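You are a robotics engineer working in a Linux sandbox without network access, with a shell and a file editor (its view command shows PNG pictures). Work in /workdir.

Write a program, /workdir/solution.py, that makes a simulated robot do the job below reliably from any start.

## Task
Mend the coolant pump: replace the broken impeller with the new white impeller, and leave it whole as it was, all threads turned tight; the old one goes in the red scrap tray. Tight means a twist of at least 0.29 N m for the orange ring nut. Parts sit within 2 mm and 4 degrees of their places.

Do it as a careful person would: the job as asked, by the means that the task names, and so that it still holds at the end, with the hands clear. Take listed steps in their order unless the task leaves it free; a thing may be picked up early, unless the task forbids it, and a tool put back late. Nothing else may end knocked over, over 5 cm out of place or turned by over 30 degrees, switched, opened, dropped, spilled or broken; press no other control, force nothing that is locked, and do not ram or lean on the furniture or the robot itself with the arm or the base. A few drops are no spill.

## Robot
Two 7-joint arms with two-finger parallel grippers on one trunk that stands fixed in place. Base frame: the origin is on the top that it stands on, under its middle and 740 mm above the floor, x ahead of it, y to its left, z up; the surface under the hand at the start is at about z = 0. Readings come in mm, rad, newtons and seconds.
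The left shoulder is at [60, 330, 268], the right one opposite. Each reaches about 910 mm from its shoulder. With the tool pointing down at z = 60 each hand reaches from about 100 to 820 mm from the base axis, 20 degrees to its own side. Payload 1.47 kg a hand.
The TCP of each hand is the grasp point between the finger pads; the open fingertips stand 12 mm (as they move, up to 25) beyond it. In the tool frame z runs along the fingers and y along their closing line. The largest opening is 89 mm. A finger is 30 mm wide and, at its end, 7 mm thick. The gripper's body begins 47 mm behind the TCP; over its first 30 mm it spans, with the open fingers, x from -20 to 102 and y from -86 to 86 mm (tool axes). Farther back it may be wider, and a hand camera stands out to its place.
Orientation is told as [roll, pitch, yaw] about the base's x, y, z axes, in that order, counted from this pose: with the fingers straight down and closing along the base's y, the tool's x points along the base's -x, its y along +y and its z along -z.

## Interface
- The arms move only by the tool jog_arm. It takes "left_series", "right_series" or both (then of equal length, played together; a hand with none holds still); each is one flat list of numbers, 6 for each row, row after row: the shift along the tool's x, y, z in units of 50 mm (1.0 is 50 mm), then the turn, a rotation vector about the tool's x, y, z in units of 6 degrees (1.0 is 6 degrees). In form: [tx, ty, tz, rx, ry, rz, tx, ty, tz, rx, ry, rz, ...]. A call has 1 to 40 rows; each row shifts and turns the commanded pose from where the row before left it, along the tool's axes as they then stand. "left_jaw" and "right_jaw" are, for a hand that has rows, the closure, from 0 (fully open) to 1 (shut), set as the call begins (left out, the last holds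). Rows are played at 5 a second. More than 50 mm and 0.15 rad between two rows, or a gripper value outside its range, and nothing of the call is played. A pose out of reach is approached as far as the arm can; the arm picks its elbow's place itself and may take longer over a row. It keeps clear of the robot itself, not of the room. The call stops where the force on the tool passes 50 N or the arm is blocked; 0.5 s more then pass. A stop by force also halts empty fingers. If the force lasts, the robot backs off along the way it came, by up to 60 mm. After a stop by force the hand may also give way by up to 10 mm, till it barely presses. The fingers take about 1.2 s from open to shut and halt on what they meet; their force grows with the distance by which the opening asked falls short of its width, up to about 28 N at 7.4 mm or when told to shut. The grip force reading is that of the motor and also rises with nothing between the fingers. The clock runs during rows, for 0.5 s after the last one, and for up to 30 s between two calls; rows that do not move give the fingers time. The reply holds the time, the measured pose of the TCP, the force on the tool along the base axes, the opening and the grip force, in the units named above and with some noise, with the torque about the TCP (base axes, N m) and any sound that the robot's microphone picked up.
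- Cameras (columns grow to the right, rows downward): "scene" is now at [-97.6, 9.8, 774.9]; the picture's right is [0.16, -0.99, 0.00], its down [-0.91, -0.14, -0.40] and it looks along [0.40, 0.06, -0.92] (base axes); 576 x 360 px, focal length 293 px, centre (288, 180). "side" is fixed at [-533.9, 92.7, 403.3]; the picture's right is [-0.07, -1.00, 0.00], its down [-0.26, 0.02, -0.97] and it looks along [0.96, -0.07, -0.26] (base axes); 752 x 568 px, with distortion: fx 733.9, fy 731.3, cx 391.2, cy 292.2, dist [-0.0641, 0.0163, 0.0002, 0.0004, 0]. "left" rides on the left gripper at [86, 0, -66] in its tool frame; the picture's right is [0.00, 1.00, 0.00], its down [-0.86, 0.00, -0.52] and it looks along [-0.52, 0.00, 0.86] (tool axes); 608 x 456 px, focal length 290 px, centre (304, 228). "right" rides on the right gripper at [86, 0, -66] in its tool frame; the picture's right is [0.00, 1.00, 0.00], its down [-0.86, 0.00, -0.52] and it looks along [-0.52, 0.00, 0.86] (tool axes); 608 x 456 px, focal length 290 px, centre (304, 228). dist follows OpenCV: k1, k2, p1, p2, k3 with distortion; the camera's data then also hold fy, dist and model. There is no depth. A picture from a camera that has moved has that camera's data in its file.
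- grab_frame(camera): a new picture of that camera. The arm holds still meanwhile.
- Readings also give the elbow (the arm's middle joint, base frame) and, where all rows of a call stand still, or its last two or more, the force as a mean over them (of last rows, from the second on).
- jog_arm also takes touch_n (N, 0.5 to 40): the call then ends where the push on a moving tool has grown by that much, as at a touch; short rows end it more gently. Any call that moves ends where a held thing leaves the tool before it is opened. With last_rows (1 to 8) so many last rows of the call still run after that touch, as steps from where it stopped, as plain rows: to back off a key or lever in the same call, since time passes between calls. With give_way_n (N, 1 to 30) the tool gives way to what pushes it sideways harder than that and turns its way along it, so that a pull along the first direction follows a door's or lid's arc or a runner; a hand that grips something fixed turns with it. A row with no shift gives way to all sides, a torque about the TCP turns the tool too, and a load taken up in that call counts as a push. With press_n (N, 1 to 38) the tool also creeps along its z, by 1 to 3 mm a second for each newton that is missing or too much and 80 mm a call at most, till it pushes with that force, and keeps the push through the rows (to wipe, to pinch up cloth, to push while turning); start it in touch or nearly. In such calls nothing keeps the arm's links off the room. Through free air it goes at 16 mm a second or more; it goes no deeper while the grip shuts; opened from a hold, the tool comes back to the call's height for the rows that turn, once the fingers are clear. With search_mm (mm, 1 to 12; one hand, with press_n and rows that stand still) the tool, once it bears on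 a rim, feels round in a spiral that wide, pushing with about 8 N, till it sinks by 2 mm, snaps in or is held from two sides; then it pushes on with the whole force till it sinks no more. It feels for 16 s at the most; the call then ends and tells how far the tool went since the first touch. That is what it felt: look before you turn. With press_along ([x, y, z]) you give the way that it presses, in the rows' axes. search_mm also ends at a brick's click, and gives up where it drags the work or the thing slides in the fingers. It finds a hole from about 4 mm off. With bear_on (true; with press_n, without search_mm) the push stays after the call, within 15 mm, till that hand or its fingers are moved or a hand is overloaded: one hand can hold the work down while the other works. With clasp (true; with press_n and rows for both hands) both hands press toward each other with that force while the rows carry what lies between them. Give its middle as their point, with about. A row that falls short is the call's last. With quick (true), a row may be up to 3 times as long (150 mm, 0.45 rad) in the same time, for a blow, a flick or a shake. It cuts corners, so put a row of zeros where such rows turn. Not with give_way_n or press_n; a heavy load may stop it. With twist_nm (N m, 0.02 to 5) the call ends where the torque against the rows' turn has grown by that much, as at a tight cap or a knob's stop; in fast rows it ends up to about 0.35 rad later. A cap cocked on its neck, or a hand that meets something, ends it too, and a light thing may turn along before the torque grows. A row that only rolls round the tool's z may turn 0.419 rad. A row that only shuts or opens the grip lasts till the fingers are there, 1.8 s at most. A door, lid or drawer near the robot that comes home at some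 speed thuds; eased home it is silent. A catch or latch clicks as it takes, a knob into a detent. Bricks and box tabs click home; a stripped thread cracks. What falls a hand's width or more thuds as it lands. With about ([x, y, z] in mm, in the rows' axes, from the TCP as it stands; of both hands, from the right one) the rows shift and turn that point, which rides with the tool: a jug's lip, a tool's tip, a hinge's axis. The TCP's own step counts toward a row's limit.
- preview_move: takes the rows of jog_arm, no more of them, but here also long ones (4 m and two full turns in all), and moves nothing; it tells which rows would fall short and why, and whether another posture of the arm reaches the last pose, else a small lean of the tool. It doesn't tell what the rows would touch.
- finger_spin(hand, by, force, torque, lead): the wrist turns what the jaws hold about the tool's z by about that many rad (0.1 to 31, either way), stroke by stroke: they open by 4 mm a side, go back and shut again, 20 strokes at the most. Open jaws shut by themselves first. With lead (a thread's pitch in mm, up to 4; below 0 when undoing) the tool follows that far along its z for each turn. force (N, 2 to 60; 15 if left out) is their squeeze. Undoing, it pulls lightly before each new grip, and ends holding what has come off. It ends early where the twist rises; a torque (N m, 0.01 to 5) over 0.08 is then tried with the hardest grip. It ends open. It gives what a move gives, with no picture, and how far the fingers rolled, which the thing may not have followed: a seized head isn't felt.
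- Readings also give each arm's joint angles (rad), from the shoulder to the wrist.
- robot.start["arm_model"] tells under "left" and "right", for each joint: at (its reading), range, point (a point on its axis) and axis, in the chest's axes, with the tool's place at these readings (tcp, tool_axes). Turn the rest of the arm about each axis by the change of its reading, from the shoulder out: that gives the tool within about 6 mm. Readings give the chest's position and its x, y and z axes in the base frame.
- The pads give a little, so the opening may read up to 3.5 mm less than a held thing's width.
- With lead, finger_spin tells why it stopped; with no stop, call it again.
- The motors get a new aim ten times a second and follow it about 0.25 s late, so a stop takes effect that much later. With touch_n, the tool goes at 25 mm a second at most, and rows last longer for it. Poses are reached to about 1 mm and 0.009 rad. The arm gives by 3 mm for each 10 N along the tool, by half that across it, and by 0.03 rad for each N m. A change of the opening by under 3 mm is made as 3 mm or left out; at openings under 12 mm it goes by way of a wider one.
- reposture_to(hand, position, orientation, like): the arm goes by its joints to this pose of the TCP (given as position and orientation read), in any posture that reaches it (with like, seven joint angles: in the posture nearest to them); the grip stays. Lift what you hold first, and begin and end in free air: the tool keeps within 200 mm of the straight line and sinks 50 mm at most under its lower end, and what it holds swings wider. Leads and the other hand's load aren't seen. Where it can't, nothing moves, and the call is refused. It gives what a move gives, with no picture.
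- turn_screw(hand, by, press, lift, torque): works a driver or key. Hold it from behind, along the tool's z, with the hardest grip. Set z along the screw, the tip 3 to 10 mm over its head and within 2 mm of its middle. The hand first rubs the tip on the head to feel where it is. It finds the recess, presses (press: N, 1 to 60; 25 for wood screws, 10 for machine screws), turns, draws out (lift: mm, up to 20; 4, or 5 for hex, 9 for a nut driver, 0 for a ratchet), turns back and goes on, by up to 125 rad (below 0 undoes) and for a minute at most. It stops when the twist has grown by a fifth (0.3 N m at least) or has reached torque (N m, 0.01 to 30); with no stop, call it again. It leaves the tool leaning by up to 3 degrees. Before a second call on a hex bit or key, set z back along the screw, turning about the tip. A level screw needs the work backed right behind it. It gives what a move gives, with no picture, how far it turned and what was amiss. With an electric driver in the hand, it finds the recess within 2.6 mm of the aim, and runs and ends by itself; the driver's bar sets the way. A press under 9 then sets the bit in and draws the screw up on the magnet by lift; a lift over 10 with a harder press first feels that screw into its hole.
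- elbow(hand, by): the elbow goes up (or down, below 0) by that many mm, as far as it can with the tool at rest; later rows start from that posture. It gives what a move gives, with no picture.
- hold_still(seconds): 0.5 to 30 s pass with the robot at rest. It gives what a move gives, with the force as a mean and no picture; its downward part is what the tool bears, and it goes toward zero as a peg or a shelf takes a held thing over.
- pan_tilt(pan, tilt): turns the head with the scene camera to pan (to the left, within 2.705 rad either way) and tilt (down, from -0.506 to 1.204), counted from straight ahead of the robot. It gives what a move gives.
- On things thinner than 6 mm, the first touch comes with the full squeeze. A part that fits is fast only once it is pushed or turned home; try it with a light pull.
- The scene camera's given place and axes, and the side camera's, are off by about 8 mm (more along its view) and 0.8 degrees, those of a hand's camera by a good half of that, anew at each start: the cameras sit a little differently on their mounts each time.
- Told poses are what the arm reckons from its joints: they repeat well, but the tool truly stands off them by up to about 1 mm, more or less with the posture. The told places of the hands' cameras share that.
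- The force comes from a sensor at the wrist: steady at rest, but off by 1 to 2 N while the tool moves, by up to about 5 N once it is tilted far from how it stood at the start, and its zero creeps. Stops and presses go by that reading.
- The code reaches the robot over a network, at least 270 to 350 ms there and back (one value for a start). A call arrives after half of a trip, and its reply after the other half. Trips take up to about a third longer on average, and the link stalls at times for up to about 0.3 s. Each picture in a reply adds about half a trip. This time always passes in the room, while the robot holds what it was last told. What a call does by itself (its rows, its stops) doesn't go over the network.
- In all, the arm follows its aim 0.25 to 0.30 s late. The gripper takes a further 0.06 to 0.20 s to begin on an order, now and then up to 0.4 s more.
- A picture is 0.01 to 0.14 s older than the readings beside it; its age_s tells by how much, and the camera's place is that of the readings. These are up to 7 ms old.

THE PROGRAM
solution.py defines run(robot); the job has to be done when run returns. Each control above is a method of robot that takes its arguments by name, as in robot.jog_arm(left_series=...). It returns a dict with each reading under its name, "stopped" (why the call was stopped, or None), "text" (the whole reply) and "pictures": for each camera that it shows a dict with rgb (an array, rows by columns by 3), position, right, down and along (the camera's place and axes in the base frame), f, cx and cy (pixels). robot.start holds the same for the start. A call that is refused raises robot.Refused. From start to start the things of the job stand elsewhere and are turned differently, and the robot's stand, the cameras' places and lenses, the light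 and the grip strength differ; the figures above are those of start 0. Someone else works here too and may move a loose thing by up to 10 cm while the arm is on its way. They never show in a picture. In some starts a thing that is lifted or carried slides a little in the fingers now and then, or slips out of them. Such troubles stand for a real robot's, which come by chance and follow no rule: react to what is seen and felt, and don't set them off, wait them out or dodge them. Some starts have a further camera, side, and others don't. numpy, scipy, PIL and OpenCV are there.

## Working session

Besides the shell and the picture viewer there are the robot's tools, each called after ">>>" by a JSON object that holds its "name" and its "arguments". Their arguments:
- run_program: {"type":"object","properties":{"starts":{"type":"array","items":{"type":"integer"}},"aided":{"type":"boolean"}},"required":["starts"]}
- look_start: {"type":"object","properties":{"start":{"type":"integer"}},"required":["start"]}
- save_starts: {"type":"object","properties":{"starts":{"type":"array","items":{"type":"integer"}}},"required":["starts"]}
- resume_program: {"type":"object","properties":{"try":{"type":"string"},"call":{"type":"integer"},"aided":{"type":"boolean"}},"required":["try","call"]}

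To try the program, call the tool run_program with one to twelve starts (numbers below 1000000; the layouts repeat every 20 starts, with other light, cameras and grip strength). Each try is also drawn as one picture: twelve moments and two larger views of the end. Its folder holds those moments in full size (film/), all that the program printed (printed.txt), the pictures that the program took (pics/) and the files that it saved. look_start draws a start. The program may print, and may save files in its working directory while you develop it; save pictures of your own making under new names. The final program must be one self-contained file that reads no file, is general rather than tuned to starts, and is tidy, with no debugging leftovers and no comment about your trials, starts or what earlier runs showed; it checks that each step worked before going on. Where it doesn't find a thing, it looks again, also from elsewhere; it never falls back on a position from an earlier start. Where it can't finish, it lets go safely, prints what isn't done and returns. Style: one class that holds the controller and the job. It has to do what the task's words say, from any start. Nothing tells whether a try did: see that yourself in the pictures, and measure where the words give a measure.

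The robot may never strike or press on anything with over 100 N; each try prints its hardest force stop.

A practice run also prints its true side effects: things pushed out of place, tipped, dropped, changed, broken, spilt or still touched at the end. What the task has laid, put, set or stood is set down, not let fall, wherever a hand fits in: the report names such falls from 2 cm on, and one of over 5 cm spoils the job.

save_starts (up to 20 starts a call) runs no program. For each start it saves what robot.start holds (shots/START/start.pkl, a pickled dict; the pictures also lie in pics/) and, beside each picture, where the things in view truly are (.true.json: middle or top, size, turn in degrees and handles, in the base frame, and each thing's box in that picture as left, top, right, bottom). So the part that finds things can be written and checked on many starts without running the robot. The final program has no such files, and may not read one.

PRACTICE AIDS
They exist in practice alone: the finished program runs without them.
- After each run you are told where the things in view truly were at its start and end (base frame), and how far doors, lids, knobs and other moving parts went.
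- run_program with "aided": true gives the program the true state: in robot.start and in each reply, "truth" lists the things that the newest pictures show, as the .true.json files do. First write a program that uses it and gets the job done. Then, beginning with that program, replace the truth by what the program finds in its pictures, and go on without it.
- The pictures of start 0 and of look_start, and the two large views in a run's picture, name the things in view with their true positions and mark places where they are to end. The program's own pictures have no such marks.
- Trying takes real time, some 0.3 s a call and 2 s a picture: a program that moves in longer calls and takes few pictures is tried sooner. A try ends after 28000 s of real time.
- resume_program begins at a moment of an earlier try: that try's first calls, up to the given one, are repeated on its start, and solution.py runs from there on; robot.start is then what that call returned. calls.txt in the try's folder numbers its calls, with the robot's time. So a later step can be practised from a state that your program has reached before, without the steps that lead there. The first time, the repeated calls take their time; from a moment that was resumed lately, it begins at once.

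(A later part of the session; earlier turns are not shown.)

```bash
        self.pump = self.housing.foot = self.pump_seen[hand]

    def ease(self, hand, part, foot, axis=UP):
        """What it costs a hand to grip a part at some pose, for each lean of the fingers that it can."""
        joints, start = self.ready(hand)
        elbow_room = np.array([[*self.model[hand]["point"][0][:2], 450, 430]])
        cramped = self.gap_to_blocks(elbow_room, self.fixtures.get("panel", [])) < 0
        routes = self.routes(hand, joints, start, self.grips(part, foot, axis, start[3]), 40, part.opening,
                             self.spared(foot, part), 2 * cramped)
        return {path[-1, 4]: cost for cost, path in routes[::-1]}

    def effort(self, hand, part, place):
        """What it costs a hand to take a part to a place; dear if it has to be left on the bench between."""
        taking = self.ease(hand, part, part.foot, part.axis)
        leaving = self.ease(hand, part, self.destination(part, place)) if place != "bench" else {}
        return min((cost + leaving.get(lean, 20) for lean, cost in taking.items()), default=np.inf)

    def destination(self, part, place):
        if place == "tray":
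            return self.tray + TRAY_FLOOR * UP
        return self.pump + (part.seat + (LOOSE if part is self.nut else 0)) * UP

''')
rep('''        return [(s, s.foot, s.axis) for s in (*self.parts, self.housing)
                if s is not but and s is not self.held and s.foot is not None]
''','''        return [(s, s.foot, s.axis) for s in (*self.parts, self.housing) if s is not but and s.foot is not None]
''')
cut("    def agreement(self","    def nearest_edges",'''    def agreement(self, view, shape, foot, axis, shifts=np.zeros((1, 3))):
        """How well the picture's edges run along a shape's outline, up to 1, for many shifts of it."""
        points, tangents = self.outline(shape, foot, axis, view.eye)
        shown = self.in_sight(points, view.eye, [(shape, foot, axis)])
        whole = shown.sum()
        beside = [solid for solid in self.solids(shape) if np.linalg.norm((solid[1] - foot)[:2]) < 90]
        shown[shown] = self.in_sight(points[shown], view.eye, beside)
        if not shown.any():
            return np.zeros(len(shifts))
        x, y = self.normals(view, points[shown], tangents[shown])[1].T
        pixels = self.project(view, points[shown] + shifts[:, None])
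        total = np.einsum("npk,pk->n", self.sample(view.grain, pixels), np.c_[x * x - y * y, 2 * x * y])
        return total / np.maximum(self.sample(1 - view.hidden, pixels).sum(1), 0.5 * whole)

    def search(self, view, shape, poses, spans, plane=np.eye(3)[:2]):
        """The best (agreement, foot, axis) near some poses.

        spans tells how far to look along the plane's two directions and along the line of sight.
        """
        sight = poses[0][0] - view.eye
        steps = 1.6 * np.linalg.norm(sight) / view.f * np.array([1, 1, 5])
        grid = np.meshgrid(*[np.arange(-int(span / step), int(span / step) + 1) * step
                             for span, step in zip(spans, steps)])
        shifts = np.reshape(grid, (3, -1)).T @ np.vstack([plane, self.unit(sight)])
        best = (-1, *poses[0])
        for foot, axis in poses:
            scores = np.concatenate([self.agreement(view, shape, foot, axis, shifts[i:i + 20000])
                                     for i in range(0, len(shifts), 20000)])
            if scores.max() > best[0]:
                best = (scores.max(), foot + shifts[scores.argmax()], axis)
        return best

''')
cut("    def settle(self","    def shift_scene",'''    def settle(self, view, shape, start, prior, spread, frame=np.eye(3)):
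        """Fine fit of one shape, from a start pose, as (agreement, foot, axis).

        spread tells how far it may shift along and turn about the frame's axes from its prior pose.
        """
        half = shape.height / 2

        def placed(values):
            axis = Rotation.from_rotvec(frame @ values[3:]).apply(prior[1])
            return prior[0] + frame @ values[:3] + half * (prior[1] - axis), axis

        shift = start[0] - prior[0] + half * (start[1] - prior[1])
        values = self.refine(lambda v: [(view, shape, *placed(v))], np.zeros(6), np.array(spread),
                             np.r_[shift @ frame, np.cross(prior[1], start[1]) @ frame])
        return (self.agreement(view, shape, *placed(values))[0], *placed(values))

    def calibrate(self):
        """Look at the pump from several sides to learn its axis and how the hand camera is mounted."""
        shapes = [part for part in (self.nut, self.cover) if part.place == "pump"] or [self.housing]
        shape, first = shapes[0], not self.mount
        self.travel(np.array([(*self.pump[:2], 215, yaw, 0) for yaw in self.around(self.pose()[3])]), 0, FULL_OPENING)
        views = [self.photo()]
        score, foot, _ = self.search(views[0], shape, [(shape.foot, UP)], (35, 35, 0))
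        if score < 0.3:
            raise RuntimeError("the pump is not where it seemed to be")
        if first:
            self.shift_scene(foot - shape.foot)
        self.move((*self.pump[:2], 185, self.pose()[3], 0))
        low, high = self.free_turn()
        low = max(low, high - 4.4)
        for angle in (low, (high - low) / 2, (high - low) / 2):
            self.roll(angle)
            views.append(self.photo())
        sightings = [self.search(view, shape, [(shape.foot, UP)], (18, 18, 10))[1] for view in views]
        lines = np.vstack([np.c_[-view.told[1], np.eye(3)[:, :2]] for view in views])
        wanted = np.concatenate([foot - (0, 0, shape.foot[2]) for foot in sightings])
        guess = np.linalg.lstsq(lines, wanted, rcond=None)[0]

        def scene(values):
            for view in views:
                view.eye, view.axes = self.mounted(view, values[:6])
            return [(view, s, np.r_[values[6 + 2 * i:8 + 2 * i], s.foot[2]], UP)
                    for view in views for i, s in enumerate(shapes)]

        centres = np.tile(guess[3:], len(shapes))
        values = self.refine(scene, np.r_[np.zeros(6), centres], np.r_[[5] * 3, [0.008] * 3, [5] * len(centres)],
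                             np.r_[guess[:3], 0, 0, 0, centres], (6, 4, 3, 2.5, 2, 2))
        if min(self.agreement(*sighting)[0] for sighting in scene(values)) < 0.3:
            raise RuntimeError("the hand camera could not be calibrated")
        self.mount[self.hand], self.pump_seen[self.hand] = values[:6], np.r_[values[6:8], 0]
        if first:
            self.shift_scene(self.pump_seen[self.hand] - self.pump)

''')
rep('''        leads = self.leads(view)
        self.new.foot = leads[0] if leads else None
''','')
rep('''        self.fixtures["tray"] = [self.block(self.tray, 30, 5, (72, 52), self.tray_angle)]
''','''        self.fixtures["tray"] = [
            self.block(self.tray[:2] + out * np.array([np.cos(angle), np.sin(angle)]), 30, 4, (0, half), angle)
            for angle, out, half in zip(self.tray_angle + np.arange(4) * np.pi / 2, (73, 53) * 2, (53, 73) * 2)]
''')
rep('''self.block(self.pump, 118, 29),''','''self.block(self.pump, 120, 29),''')
cut("    def leads(self",None,open('/tmp/tail.py').read())
open('/workdir/dev/main.py','w').write(s)
E
cat > /tmp/tail.py <<'E'
    def right_colour(self, view, part, foot, axis):
        """Tell the brown impeller from the white one."""
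        pixels = self.project(view, foot + np.outer(np.linspace(36, 50, 8), axis))
        red, _, blue = np.median(self.sample(view.rgb, pixels[None])[0], 0)
        return part not in (self.old, self.new) or (red > 1.4 * blue) == (part is self.old)

    def fit_freely(self, view, part, poses, spans):
        """The best fit near some poses for a part that may lean on something."""
        start = self.search(view, part, poses, spans)[1:]
        return self.settle(view, part, start, start, (4, 4, 4, 0.08, 0.08, 0.15))

    def fit_at_rest(self, view, part, foot, axis, span):
        """The best fit near a pose for a part that rests on the bench, in the tray or on the pump's axis."""
        if self.at_pump(foot):
            start = self.search(view, part, [(foot, UP)], (span, span, 8))[1:]
            return self.settle(view, part, start, (np.r_[self.pump[:2], start[0][2]], UP),
                               (0.5, 0.5, 4, 0.012, 0.012, 0.012))
        spot = self.ground(part, foot, axis)
        spot[2] = TRAY_FLOOR if self.in_tray(spot) else 0
        tilt = min(part.rests, key=lambda rest: abs(np.cos(rest) - axis[2]))
        axis = np.r_[np.sin(tilt) * self.unit(axis[:2]), np.cos(tilt)]
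        axes = [Rotation.from_rotvec(turn * UP).apply(axis) for turn in (0, -0.15, 0.15)[:1 + 2 * (np.sin(tilt) > 0.1)]]
        start = self.search(view, part, [(self.resting(part, spot, a), a) for a in axes], (span, span, 0))[1:]
        return self.settle(view, part, start, start, (3, 3, 0.7, 0.008, 0.008, 0.1))

    def spot(self, view, part):
        """Find a part near its last pose; True and noted if it is there."""
        found = self.fit_at_rest(view, part, part.foot, part.axis, 12)
        if found[0] < 0.62:
            free = self.fit_freely(view, part, [(part.foot, part.axis)], (12, 12, 16))
            found = free if free[0] > found[0] + 0.08 else found
        seen = found[0] > 0.36 and self.right_colour(view, part, *found[1:])
        if seen:
            part.foot, part.axis = found[1:]
        return seen

    def spot_on_pump(self, view, part):
        """Look whether a part has fallen onto the pump; True and noted if it has."""
        middle = self.pump + (part.seat + 12 + part.height / 2) * UP
        poses = [(middle - axis * part.height / 2, axis) for axis in self.tilted((0, 0.14, 0.3), 8)]
        score, foot, axis = self.fit_freely(view, part, poses, (22, 22, 22))
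        seen = score > 0.5 and foot[2] > 80 and self.right_colour(view, part, foot, axis)
        if seen:
            part.foot, part.axis = foot, axis
        return seen

    def open_to(self, eye, spots):
        """Which spots just above the bench nothing known hides from eye."""
        lines = spots[:, None] + (eye - spots)[:, None] * np.r_[0, np.geomspace(0.03, 0.9, 14)][:, None]
        balls = np.concatenate([lines, np.zeros((*lines.shape[:2], 1))], 2)
        return self.gap_to_blocks(balls, self.room_blocks() + self.robot_blocks()) > 0

    def scan(self, view, part, tilts):
        """Look for a part on the bench anywhere in a picture; True and noted if it is there."""
        ticks = np.arange(-420, 421, 2.5)
        plane = np.dstack([*np.meshgrid(ticks + view.eye[0], ticks + view.eye[1]), np.full((len(ticks),) * 2, 16.0)])
        bare = self.open_to(view.eye, plane[::4, ::4].reshape(-1, 3)).reshape(plane[::4, ::4].shape[:2])
        bare = cv2.resize(np.float32(bare), plane.shape[:2])
        grain = self.sample(view.grain, self.project(view, plane)) * bare[..., None]
        grain *= np.linalg.norm(grain, axis=2, keepdims=True)
        curly = (cv2.GaussianBlur(np.linalg.norm(grain, axis=2), (0, 0), 6)
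                 - np.linalg.norm(cv2.GaussianBlur(grain, (0, 0), 6), axis=2))
        peaks = (curly == cv2.dilate(curly, np.ones((13, 13)))) & (curly > 0.03) & (bare > 0.5)
        best = (0.42, None, None)
        for spot, tilt in itertools.product(plane[peaks][np.argsort(-curly[peaks])[:8]] * (1, 1, 0), tilts):
            poses = [(self.resting(part, spot, axis), axis) for axis in self.tilted([tilt], 24)]
            score, foot, axis = self.search(view, part, poses, (24, 24, 0))
            if score > best[0] - 0.12:
                found = self.fit_at_rest(view, part, foot, axis, 4)
                middle = found[1] + found[2] * part.height / 2
                if (found[0] > best[0] and self.open_to(view.eye, middle[None] + 5 * UP)[0]
                        and self.right_colour(view, part, *found[1:])):
                    best = found
        if best[1] is not None:
            part.foot, part.axis = best[1:]
        return best[1] is not None

    def overlooked(self, pose, spots):
        """Which spots the hand camera shows well from a tool pose."""
        axes = self.axes_of(pose)
        eye = pose[:3] + axes @ CAMERA_PLACE
        right, down, along = ((spots - eye) @ axes @ CAMERA_AXES).T
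        shown = (np.abs(right) < 0.8 * along) & (down > -0.62 * along) & (down < 0.12 * along)
        shown[shown] = self.open_to(eye, spots[shown])
        return shown

    def look_for(self, part):
        """Look for a part all over the bench, beginning where it was last."""
        part.foot = None
        centre = self.pump if part.last is None else part.last
        tilts = part.rests if part.place == "astray" else (0,)
        ticks = np.arange(-630, 631, 30.0)
        spots = np.array([self.pump + (x, y, 20) for x in ticks for y in ticks if np.hypot(x, y) < 630])
        spots = spots[self.gap_to_blocks(np.c_[spots, np.full(len(spots), 12)][:, None],
                                         self.room_blocks() + self.robot_blocks()) > 0]
        if part.place == "astray" and np.linalg.norm((centre - self.pump)[:2]) < 120:
            self.travel(np.array([(*self.pump[:2], 215, yaw, 0) for yaw in self.around(self.pose()[3])]), 0, FULL_OPENING)
            if self.spot_on_pump(self.photo(), part):
                return
        for hand in sorted(HANDS, key=lambda hand: hand != self.hand):
            for _ in range(14):
                reach = np.linalg.norm(spots[:, :2] - self.model[hand]["point"][0][:2], axis=1)
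                chance = np.exp(-np.linalg.norm((spots - centre)[:, :2], axis=1) / 110) * (reach < 780)
                if not chance.any():
                    break
                self.use(hand)
                aim = spots[chance.argmax()]
                goals = np.array([(aim[0] + x, aim[1] + y, 280, yaw, 0) for yaw in self.around(self.pose()[3])[::2]
                                  for x, y in ((0, 0), (130, 0), (-130, 0), (0, 130), (0, -130))])
                gains = np.array([chance[self.overlooked(goal, spots)].sum() for goal in goals])
                try:
                    self.travel(goals, 0, FULL_OPENING, extra=-8 * gains / max(gains.max(), 1e-9))
                except RuntimeError:
                    spots = spots[np.linalg.norm(spots - aim, axis=1) > 120]
                    continue
                if self.scan(self.photo(), part, tilts):
                    if not self.in_tray(self.ground(part, part.foot, part.axis)):
                        part.place = "bench"
                    return
                spots = spots[~self.overlooked(self.pose(), spots) & (np.linalg.norm(spots - aim, axis=1) > 20)]
        part.place = "astray"
        raise RuntimeError(f"the {part.name} was not found")

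    def measure_load(self, view):
        """Look how the held part sits between the fingers; True if it is seen there."""
        part, frame = self.held, view.tool_axes
        prior = view.tcp + frame @ part.in_hand[0], frame @ part.in_hand[1]
        pinch = prior[0] + np.mean(part.shank) * prior[1] - 4 * UP
        axes = [Rotation.from_rotvec(turn * frame[:, 1]).apply(prior[1]) for turn in np.arange(-0.48, 0.5, 0.06)]
        start = self.search(view, part, [(pinch - np.mean(part.shank) * axis, axis) for axis in axes],
                            (13, 1, 11), np.array([view.axes[:, 1], frame[:, 1]]))[1:]
        slid = self.settle(view, part, start, start, (3, 0.7, 3, 0.005, 0.04, 0.005), frame)
        still = self.settle(view, part, prior, prior, (0.4, 0.7, 0.4, 0.005, 0.01, 0.005), frame)
        score, foot, axis = slid if slid[0] > still[0] + 0.04 else still
        if score > 0.4:
            part.in_hand = frame.T @ (foot - view.tcp), frame.T @ axis
        return score > 0.4

    # ------------------------------------------------------------------ handling parts

    def grips(self, part, foot, axis, yaw, leans=None):
        """Tool poses that take a part by as much of its shank as they can, from all sides that allow it."""
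        upright = axis[2] > 0.95
        yaws = self.around(yaw)
        if abs(axis[2]) < 0.95:
            yaws = yaw + (np.arctan2(axis[1], axis[0]) - yaw) % np.pi + np.pi * np.arange(-2, 2)
        if leans is None:
            leans = LEANS if upright else np.arange(-0.75, 1.1, 0.15)
        floor = foot[2] + part.tips if upright else self.ground(part, foot, axis)[2] + 2.5
        tip = self.finger_length(part.width)
        shank = foot + np.outer(np.arange(part.shank[0], part.shank[1] + 0.1), axis)
        corners = np.array([(x, 0, z) for x in (-15, 15) for z in (tip, tip - 45)])
        offsets = np.array([(x, 0, tip - depth) for x in np.arange(-12, 13, 1.5) for depth in np.arange(-8, 22, 0.5)])
        poses = []
        for turn, lean in itertools.product(yaws, leans):
            axes = self.axes_of(np.array([0, 0, 0, turn, lean]))
            tcp = shank.mean(0) - offsets @ axes.T
            pads = tcp[:, None] + corners @ axes.T
            clear = (pads[..., 2] >= floor - 1e-6) & ((pads - foot) @ axis >= part.shank[0] if part is not self.nut else True)
            x, _, z = np.moveaxis((shank - tcp[:, None]) @ axes, 2, 0)
            taken = np.clip(np.minimum(12 - np.abs(x), tip - z), 0, 1).sum(1)
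            merit = np.where(clear.all(1), taken - 0.2 * np.abs(offsets[:, 0]) - 0.01 * np.abs(offsets[:, 2] - tip + 12), 0)
            if merit.max() > 4:
                poses.append((*tcp[merit.argmax()], turn, lean))
        return np.reshape(poses, (-1, 5))

    def grip_here(self, part):
        """The grip on a part that is nearest to how the hand stands."""
        here = self.pose()
        poses = self.grips(part, part.foot, part.axis, here[3], [here[4] * (abs(here[4]) > 0.04)])
        poses = poses[np.abs(poses[:, 3] - here[3]) < 0.4]
        if not len(poses):
            raise RuntimeError(f"the {part.name} does not lie as it seemed to")
        return poses[0]

    @staticmethod
    def settings(part, slant, place):
        """Leans at which to set down a part that is upright at lean slant, as (lean, cost)."""
        tilts = [(0.0, 0.0)]
        if place != "pump":
            tilts = [(side * (rest + off * part.sway), (9 if place == "bench" else 1) * i + 5 * abs(off) * part.sway)
                     for i, rest in enumerate(part.rests) for off in (0, 0.5, 1) for side in (-1, 1)]
        leans = {round((slant + tilt + np.pi) % (2 * np.pi) - np.pi, 6): cost for tilt, cost in tilts}
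        options = sorted(((lean, cost) for lean, cost in leans.items() if -0.85 < lean < 1.25),
                         key=lambda option: option[1] + 3 * abs(option[0]))
        return options[:1 if abs(slant) < 0.6 else 4]

    def holding_at(self, spot, yaw, lean):
        """The tool pose at which the held part rests on a spot."""
        axes = self.axes_of(np.array([0, 0, 0, yaw, lean]))
        offset, axis = self.held.in_hand
        return np.r_[self.resting(self.held, spot, axes @ axis) - axes @ offset, yaw, lean]

    def slant(self):
        """The lean at which the held part is upright."""
        return np.arctan2(self.held.in_hand[1][0], -self.held.in_hand[1][2])

    def reach_for(self, part, place=None):
        """Bring the open fingers round a part, in a grip that suits the place it goes to."""
        goals = self.grips(part, part.foot, part.axis, self.pose()[3], None if place else LEANS[:1])
        extra = 0.0
        if part.axis[2] < 0.95:
            slants = [np.arctan2(x, -z) for x, _, z in part.axis @ self.axes_of(goals)]
            extra = [min((cost + 4 * abs(lean) for lean, cost in self.settings(part, slant, "bench")), default=30)
                     for slant in slants]
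        elif place in ("pump", "tray"):
            onward = self.ease(self.hand, part, self.destination(part, place))
            extra = [onward.get(lean, 20) for lean in goals[:, 4]]
        spot = self.ground(part, part.foot, part.axis)
        rise = max(part.height, 53 - spot[2]) - (part.tips if part.axis[2] > 0.95 else 3) + 14
        self.travel(goals, rise, part.opening, self.spared(spot, part), extra)
        for stage in ("over", "round"):
            last = part.foot
            if not self.spot(self.photo(), part):
                part.foot, part.last = None, last
                raise RuntimeError(f"the {part.name} is not where it was")
            if np.linalg.norm(part.foot - last) > (15 if stage == "over" else 6):
                raise RuntimeError(f"the {part.name} has moved")
            goal = self.grip_here(part)
            if stage == "over":
                self.move(np.r_[goal[:2], self.pose()[2], goal[3:]])
            if self.move(goal, step=5, touch=6):
                raise RuntimeError(f"the fingers met something on their way to the {part.name}")

    def close_on(self, part):
        self.grip(0)
        if abs(self.read("grip_width") - part.width) > 4:
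            self.grip(part.opening)
            raise RuntimeError(f"the fingers missed the {part.name}")
        tcp, axes = self.tool()
        part.in_hand = axes.T @ (part.foot - tcp) * (1, 0, 1), self.unit(axes.T @ part.axis * (1, 0, 1))

    def lift_out(self, part):
        """Lift the gripped part clear of what it stood in or on."""
        spot, before = self.ground(part, part.foot, part.axis), part.place
        self.held, part.foot, part.place = part, None, "hand"
        if self.move(self.lifted(20 if self.at_pump(spot) else 6), step=5, touch=12):
            self.release(before)
            raise RuntimeError(f"the {part.name} is stuck")
        self.move(self.lifted(max(self.brim(spot) + 20 - self.ground(part, *self.load())[2], 0)), step=25)

    def brim(self, spot):
        """The height that a load has to pass at a spot."""
        if not self.at_pump(spot):
            return 30 if self.in_tray(spot) else 10
        tops = [p.foot[2] + p.height for p in self.parts if p.foot is not None and self.at_pump(p.foot)]
        return max([self.housing.height, *tops])

    def release(self, place):
        part = self.held
        part.foot, part.axis = self.load()
        part.place, self.held = place, None
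        self.grip(part.opening)

    def free_spots(self, part):
        """Places on the mat with room for a part and for the hand round it, the best first."""
        low, high = self.mat.min(0), self.mat.max(0)
        spots = np.array([(x, y, 0) for x in np.arange(low[0], high[0], 15) for y in np.arange(low[1], high[1], 15)
                          if cv2.pointPolygonTest(self.mat, (x, y), True) > part.radius + 8
                          and not self.in_tray(np.array([x, y, 0]))])
        balls = np.c_[spots + UP, np.zeros(len(spots))][:, None]
        room = self.gap_to_blocks(balls, self.room_blocks())
        own = self.gap_to_blocks(balls, self.robot_blocks())
        from_pump = np.linalg.norm(spots - self.pump, axis=1)
        from_base = np.linalg.norm(spots[:, :2] - self.model[self.hand]["point"][0][:2], axis=1)
        merit = (np.minimum(room, 70) + np.minimum(own, 130) + np.minimum(from_pump, 150) - 0.15 * from_pump
                 - np.maximum(np.abs(from_base - 420) - 130, 0))
        chosen = []
        for i in np.argsort(-merit):
            if room[i] > part.radius + 22 and all(np.linalg.norm(spots[i] - spot) > 50 for spot in chosen):
                chosen.append(spots[i])
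        return chosen[:5]

    def carry(self, place):
        """Carry the held part over a place and line it up. Returns the spot and the pose to go down to."""
        part = self.held
        spots = self.free_spots(part) if place == "bench" else [self.destination(part, place)]
        options = [(spot, yaw, lean, cost) for spot in spots for yaw in self.around(self.pose()[3])
                   for lean, cost in self.settings(part, self.slant(), place)]
        if not options:
            raise RuntimeError("no clear way for this hand")
        goals = np.array([self.holding_at(*option[:3]) for option in options])
        rise = self.brim(spots[0]) + 20 - spots[0][2] + (60 if place == "tray" else 0)
        goal = self.travel(goals, rise, None, self.spared(spots[0]), [option[3] for option in options])
        spot = options[np.abs(goals - goal).sum(1).argmin()][0]
        tilt, view = goal[4] - self.slant(), self.photo()
        if not self.measure_load(view) and place == "pump":
            raise RuntimeError(f"the {part.name} is not seen well in the fingers")
        if place == "tray":
            if not self.find_tray(view):
                raise RuntimeError("the tray is not where it was")
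            if np.linalg.norm(self.destination(part, place) - spot) > 25:
                return self.carry(place)
            spot, rise = self.destination(part, place), rise - 60
        goal = self.holding_at(spot, self.pose()[3], (tilt + self.slant() + np.pi) % (2 * np.pi) - np.pi)
        for _ in range(2):
            self.move(goal + (0, 0, rise, 0, 0))
        return spot, goal

    def height_over(self, spot):
        """How far the held part is above a spot; where it seems to be, look whether it has only slid."""
        if self.ground(self.held, *self.load())[2] > spot[2] + 3:
            self.measure_load(self.photo())
        return self.ground(self.held, *self.load())[2] - spot[2]

    def put(self, place):
        """Set the held part down on the bench, in the tray or in the pump, and see how it has ended."""
        part = self.held
        spot, goal = self.carry(place)
        if not (self.move(goal + (0, 0, 7, 0, 0), step=5, touch=3) or self.move(goal - (0, 0, 8, 0, 0), step=2, touch=3)):
            raise RuntimeError(f"the {part.name} touched nothing")
        if place == "pump" and self.height_over(spot) > 3:
            self.play(np.zeros((2, 6)), press_n=6, search_mm=6, press_along=(-UP @ self.tool()[1]).tolist())
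        if self.height_over(spot) > (3 if place == "pump" else 10):
            if place == "bench":
                self.fixtures.setdefault("unknown", []).append(self.block(spot, 55, 30))
            raise RuntimeError(f"the {part.name} does not go down to its place")
        self.release("astray")
        self.move(self.lifted(part.height - part.tips + (10 if part.axis[2] > 0.99 else 45)), step=15)
        if place != "pump":
            tilt = min(part.rests, key=lambda rest: abs(rest - np.arccos(np.clip(part.axis[2], -1, 1))))
            part.axis = np.r_[np.sin(tilt) * self.unit(part.axis[:2]), np.cos(tilt)]
            part.foot = self.resting(part, spot, part.axis)
        if not self.spot(self.photo(), part):
            part.foot, part.last = None, spot
        elif place != "pump" or (np.linalg.norm(part.foot - spot) < 2.2 and part.axis[2] > np.cos(0.06)):
            part.place = place

    def back_off(self):
        """Get the hand clear of the work after something has gone amiss."""
        if self.hand:
            if not self.held:
                self.grip(max(float(self.read("grip_width")), 50))
            self.rise_to(self.brim(self.pose()[:3]) + 85)

    def attempt(self, step, done, times):
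        """Repeat a step, backing off after each mishap, until done() holds."""
        for _ in range(times):
            if done():
                return
            try:
                step()
            except (RuntimeError, self.robot.Refused) as mishap:
                print(f"{mishap}; trying again")
                self.back_off()
        if not done():
            raise RuntimeError("it failed too often")

    def advance(self, part, place):
        """Take the next step in bringing a part to a place."""
        if self.held:
            self.put("bench")
        elif part.foot is None:
            self.look_for(part)
        else:
            other = HANDS[self.hand == "left"]
            cost = self.effort(self.hand, part, place)
            if cost > 7 and self.effort(other, part, place) < cost - 5:
                self.use(other)
            toppled = part.axis[2] < 0.9
            self.reach_for(part, place)
            self.close_on(part)
            self.lift_out(part)
            self.put("bench" if toppled and place == "pump" else place)

    def bring(self, part, place):
        self.attempt(lambda: self.advance(part, place), lambda: part.place == place and part.foot is not None, 14)

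    # ------------------------------------------------------------------ the thread

    def free_turn(self):
        """How far the hand can turn over the pump from where it stands, clockwise (below 0) and against."""
        ends = []
        for way in (-1, 1):
            path = self.pose() + np.outer(way * 0.2 * np.arange(36), (0, 0, 0, 1, 0))
            cost = self.strain(self.hand, self.read("joint angles"), path[None], NUT["opening"], self.spared(self.pump))
            count = int(np.logical_and.accumulate(np.isfinite(cost[0])).sum()) - 1
            while count > 1 and not self.allowed(path[:count]):
                count -= 2
            ends.append(way * 0.2 * max(count - 1, 0))
        if ends[1] - ends[0] < 1.2:
            raise RuntimeError("no room to turn the hand over the pump")
        return ends

    def roll(self, angle, pitch=0.0, pace=0.3, **guard):
        """Turn the hand about the upright, counter-clockwise and upwards along a thread if positive."""
        count = int(np.ceil(abs(angle) / pace))
        row = np.array([0, 0, -angle / (2 * np.pi) * pitch / 50, 0, 0, -np.degrees(angle) / 6]) / max(count, 1)
        return self.play(np.tile(row, (count, 1)), **guard)

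    def wind_up(self, way, most):
        """Turn the open hand back, take the nut, and tell how far it can now be turned that way."""
        self.grip(self.nut.opening)
        back, forth = np.abs(self.free_turn())[::way]
        back = np.clip(most - forth, 0, back)
        self.roll(-way * back)
        self.nut.foot, self.nut.axis = np.r_[self.pump[:2], self.nut.foot[2]], UP
        self.move(self.grip_here(self.nut))
        self.close_on(self.nut)
        return min(back + forth, most)

    def unscrew(self):
        nut = self.nut
        self.reach_for(nut)
        for _ in range(24):
            angle = self.wind_up(1, max((nut.seat + LOOSE + 0.4 - nut.foot[2]) / PITCH * 2 * np.pi, 1.5))
            self.roll(angle, PITCH)
            nut.foot = nut.foot + angle / (2 * np.pi) * PITCH * UP
            if nut.foot[2] > nut.seat + LOOSE and not self.move(self.lifted(5), step=2, touch=5):
                nut.foot = nut.foot + 5 * UP
                self.lift_out(nut)
                return
            if nut.foot[2] > nut.seat + LOOSE + 3:
                break
        self.grip(nut.opening)
        raise RuntimeError("the ring nut does not come off")

    def twist(self):
        """The steady twist on the tool about the upright."""
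        self.state = self.robot.hold_still(seconds=0.5)
        return self.read("torque")[2]

    def tighten(self):
        """Turn the nut on in small steps; True once the twist on it has been read as tight."""
        self.grip(self.nut.opening)
        idle = self.twist()
        room = self.wind_up(-1, 1.0)
        for step in range(int(room / 0.035)):
            self.roll(-0.035)
            twist = self.twist() - idle
            if twist > TIGHT or (step > 14 and twist > 0.75 * TIGHT):
                return True
            if step > 8 and twist < 0.15:
                break
        return False

    def screw_on(self):
        nut = self.nut
        self.reach_for(nut)
        for _ in range(24):
            brisk = (nut.foot[2] - nut.seat - 0.8) / PITCH * 2 * np.pi
            angle = self.wind_up(-1, max(brisk, 0) + 5)
            brisk = np.clip(brisk, 0, angle)
            stopped = self.roll(-brisk, PITCH, twist_nm=0.2) or self.roll(brisk - angle, PITCH, 0.1, twist_nm=0.2)
            nut.foot = nut.foot - angle / (2 * np.pi) * PITCH * UP
            self.grip(nut.opening)
            if stopped or nut.foot[2] < nut.seat:
                if not self.spot(self.photo(), nut):
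                    raise RuntimeError("the ring nut is not seen on the pump")
                if nut.foot[2] < nut.seat + 1.2 and self.tighten():
                    self.grip(nut.opening)
                    self.move(self.lifted(35), step=15)
                    self.tight = self.spot(self.photo(), nut) and abs(nut.foot[2] - nut.seat) < 1.5
                    return
        raise RuntimeError("the ring nut does not come home")

    # ------------------------------------------------------------------ the job

    def prepare(self):
        self.survey()
        self.use(min(HANDS, key=lambda hand: 2 * self.ease(hand, self.nut, self.nut.foot).get(0.0, 50)
                     + self.effort(hand, self.old, "tray")))

    def mend(self):
        self.attempt(self.prepare, lambda: self.mount, 3)
        self.attempt(lambda: self.look_for(self.new), lambda: self.new.foot is not None, 2)
        self.attempt(self.unscrew, lambda: self.nut.place != "pump", 4)
        self.bring(self.nut, "bench")
        self.bring(self.cover, "bench")
        self.bring(self.old, "tray")
        self.bring(self.new, "pump")
        self.bring(self.cover, "pump")
        self.bring(self.nut, "pump")
        self.tight = False
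        self.attempt(self.screw_on, lambda: self.tight, 3)
        self.stow()


def run(robot):
    PumpRepair(robot).mend()
E
python3 /tmp/e.py; python3 -c "import ast;ast.parse(open('/workdir/dev/main.py').read())"; wc -l dev/main.py
cat > dev/t_scan.py <<'E'
import sys; sys.path.insert(0,'/workdir/dev')
from sh import *
import time
UP=M.UP; bad=[]; st={}
for run in sys.argv[1:]:
    S=shots(run); ref=None
    sc=[s for s in S if s['camera']=='scene'][0]; j0,v0=job_for(sc); j0.read_bench(v0); j0.shift_scene(S[-1]['pump']-j0.pump)
    T={}
    for s in S: T.update(s['truth'])
    for s in S[-5:]:
        for name in TRUE:
            j,v=job_for(s); j.fixtures,j.tray,j.tray_angle=j0.fixtures,j0.tray,j0.tray_angle
            for q in j.parts: q.foot,q.axis=np.array(T[TRUE[q.name]]['centre'])-UP*q.height/2,UP
            p=[p for p in j.parts if p.name==name][0]; t=T[TRUE[name]]; c=np.array(t['centre']); p.foot=None
            if c[2]>60: continue
            exp=j.overlooked(j.pose(),np.array([[*c[:2],20]]))[0]
            log=[]; o=j.fit_at_rest; j.fit_at_rest=lambda *a:(log.append(o(*a)),log[-1])[1]
            t0=time.time(); ok=j.scan(v,p,p.rests); dt=time.time()-t0
            if ok:
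                err=np.linalg.norm(p.foot+p.axis*p.height/2-c); tl=np.degrees(np.arccos(np.clip(p.axis[2],-1,1))); score=[l[0] for l in log if l[1] is p.foot][0]
                res='good' if err<7 and abs(tl-t['tilt'])<10 else 'WRONG'
            else: res='MISS' if exp else 'none'; score=max([l[0] for l in log],default=0); err=tl=0
            st.setdefault((name,res),[]).append((score,dt))
            if res in('WRONG','MISS'):
                print(run,s['n'],name,res,'exp',exp,f"score {score:.2f} err {err:.0f} tilt {tl:.0f}/{t['tilt']} d {np.linalg.norm(c-v.eye):.0f}")
                bad.append(label(overlay(j,v,p,*((p.foot,p.axis) if ok else (c-UP*p.height/2,UP)),320,ok,2),f"{run[4:]} {s['n']} {name[:5]} {res}"))
for k in sorted(st): a=np.array(st[k]); print(k,len(a),'score',np.percentile(a[:,0],[0,20,50,100]),'time',a[:,1].mean().round(1))
if bad: sheet(bad[:24],6)
E
time python3 dev/t_scan.py 013_start{10,13,14,15,16,17,18,5}
```

```text
class Ed:
    def __init__(s,f='/workdir/dev/main.py'): s.f=f; s.s=open(f).read()
    def rep(s,a,b):
        assert s.s.count(a)>=1,'MISSING: '+a
        s.s=s.s.replace(a,b)
    def cut(s,a,b,new):
        i=s.s.index(a); j=s.s.index(b,i); s.s=s.s[:i]+new+s.s[j:]
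    def save(s): open(s.f,'w').write(s.s)
1304 dev/main.py
013_start10 275 ring nut WRONG exp False score 0.76 err 227 tilt 89/0 d 355
013_start10 277 ring nut WRONG exp False score 0.78 err 212 tilt 89/0 d 341
013_start10 277 inlet cover WRONG exp False score 0.60 err 337 tilt 114/0 d 294
013_start10 279 new impeller WRONG exp False score 0.52 err 122 tilt 121/0 d 288
013_start13 257 broken impeller WRONG exp False score 0.53 err 118 tilt 121/75 d 407
013_start13 259 ring nut WRONG exp False score 0.63 err 494 tilt 90/0 d 325
013_start13 259 inlet cover WRONG exp False score 0.49 err 255 tilt 114/0 d 307
013_start13 261 broken impeller WRONG exp False score 0.59 err 97 tilt 121/75 d 429
013_start14 242 ring nut WRONG exp False score 0.61 err 164 tilt 89/0 d 308
013_start14 242 new impeller WRONG exp False score 0.44 err 204 tilt 0/75 d 324
013_start15 235 ring nut WRONG exp False score 0.59 err 365 tilt 89/180 d 431
013_start15 237 ring nut WRONG exp False score 0.50 err 295 tilt 90/180 d 375
013_start15 237 new impeller WRONG exp False score 0.49 err 566 tilt 121/75 d 554
013_start15 239 ring nut WRONG exp False score 0.67 err 29 tilt 90/180 d 447
013_start15 239 inlet cover WRONG exp False score 0.49 err 175 tilt 114/0 d 290
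013_start15 239 new impeller WRONG exp False score 0.42 err 565 tilt 0/75 d 656
013_start15 241 new impeller WRONG exp False score 0.43 err 570 tilt 0/75 d 691
013_start16 238 ring nut WRONG exp False score 0.82 err 28 tilt 90/0 d 455
013_start16 242 ring nut WRONG exp False score 0.59 err 216 tilt 90/0 d 349
013_start16 242 inlet cover WRONG exp False score 0.53 err 406 tilt 114/0 d 312
013_start16 244 new impeller WRONG exp False score 0.45 err 35 tilt 75/121 d 345
013_start16 246 new impeller WRONG exp True score 0.48 err 142 tilt 0/121 d 340
013_start17 249 inlet cover WRONG exp False score 0.71 err 165 tilt 114/114 d 444
013_start17 251 inlet cover WRONG exp True score 0.58 err 183 tilt 113/114 d 409
013_start17 251 new impeller WRONG exp False score 0.49 err 281 tilt 121/75 d 313
013_start17 253 new impeller WRONG exp False score 0.48 err 172 tilt 121/75 d 333
013_start17 257 new impeller WRONG exp False score 0.47 err 229 tilt 0/75 d 413
013_start18 242 inlet cover WRONG exp False score 0.60 err 17 tilt 114/114 d 469
013_start18 244 ring nut WRONG exp False score 0.58 err 260 tilt 90/0 d 317
013_start18 248 inlet cover WRONG exp False score 0.70 err 245 tilt 114/114 d 432
013_start18 250 inlet cover WRONG exp False score 0.70 err 248 tilt 114/114 d 478
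013_start5 254 broken impeller WRONG exp True score 0.57 err 16 tilt 121/75 d 337
013_start5 254 new impeller WRONG exp False score 0.45 err 332 tilt 0/75 d 508
013_start5 260 ring nut WRONG exp False score 0.63 err 203 tilt 89/180 d 338
013_start5 260 new impeller WRONG exp False score 0.45 err 211 tilt 121/75 d 384
('broken impeller', 'WRONG') 3 score [0.53 0.54 0.57 0.59] time 2.6
('broken impeller', 'good') 28 score [0.56 0.63 0.7  0.8 ] time 2.4
('broken impeller', 'none') 9 score [0.46 0.48 0.52 0.8 ] time 2.8
('inlet cover', 'WRONG') 9 score [0.49 0.52 0.6  0.71] time 2.3
('inlet cover', 'good') 27 score [0.72 0.83 0.89 0.94] time 2.1
('inlet cover', 'none') 4 score [0.38 0.38 0.39 0.46] time 2.4
('new impeller', 'WRONG') 12 score [0.42 0.44 0.46 0.52] time 2.3
('new impeller', 'good') 22 score [0.44 0.53 0.65 0.8 ] time 2.5
('new impeller', 'none') 6 score [0.49 0.54 0.63 0.77] time 2.8
('ring nut', 'WRONG') 11 score [0.5  0.59 0.63 0.82] time 2.1
('ring nut', 'good') 29 score [0.64 0.89 0.93 0.97] time 2.2
real	6m25.196s
user	6m31.249s
sys	0m6.217s
```

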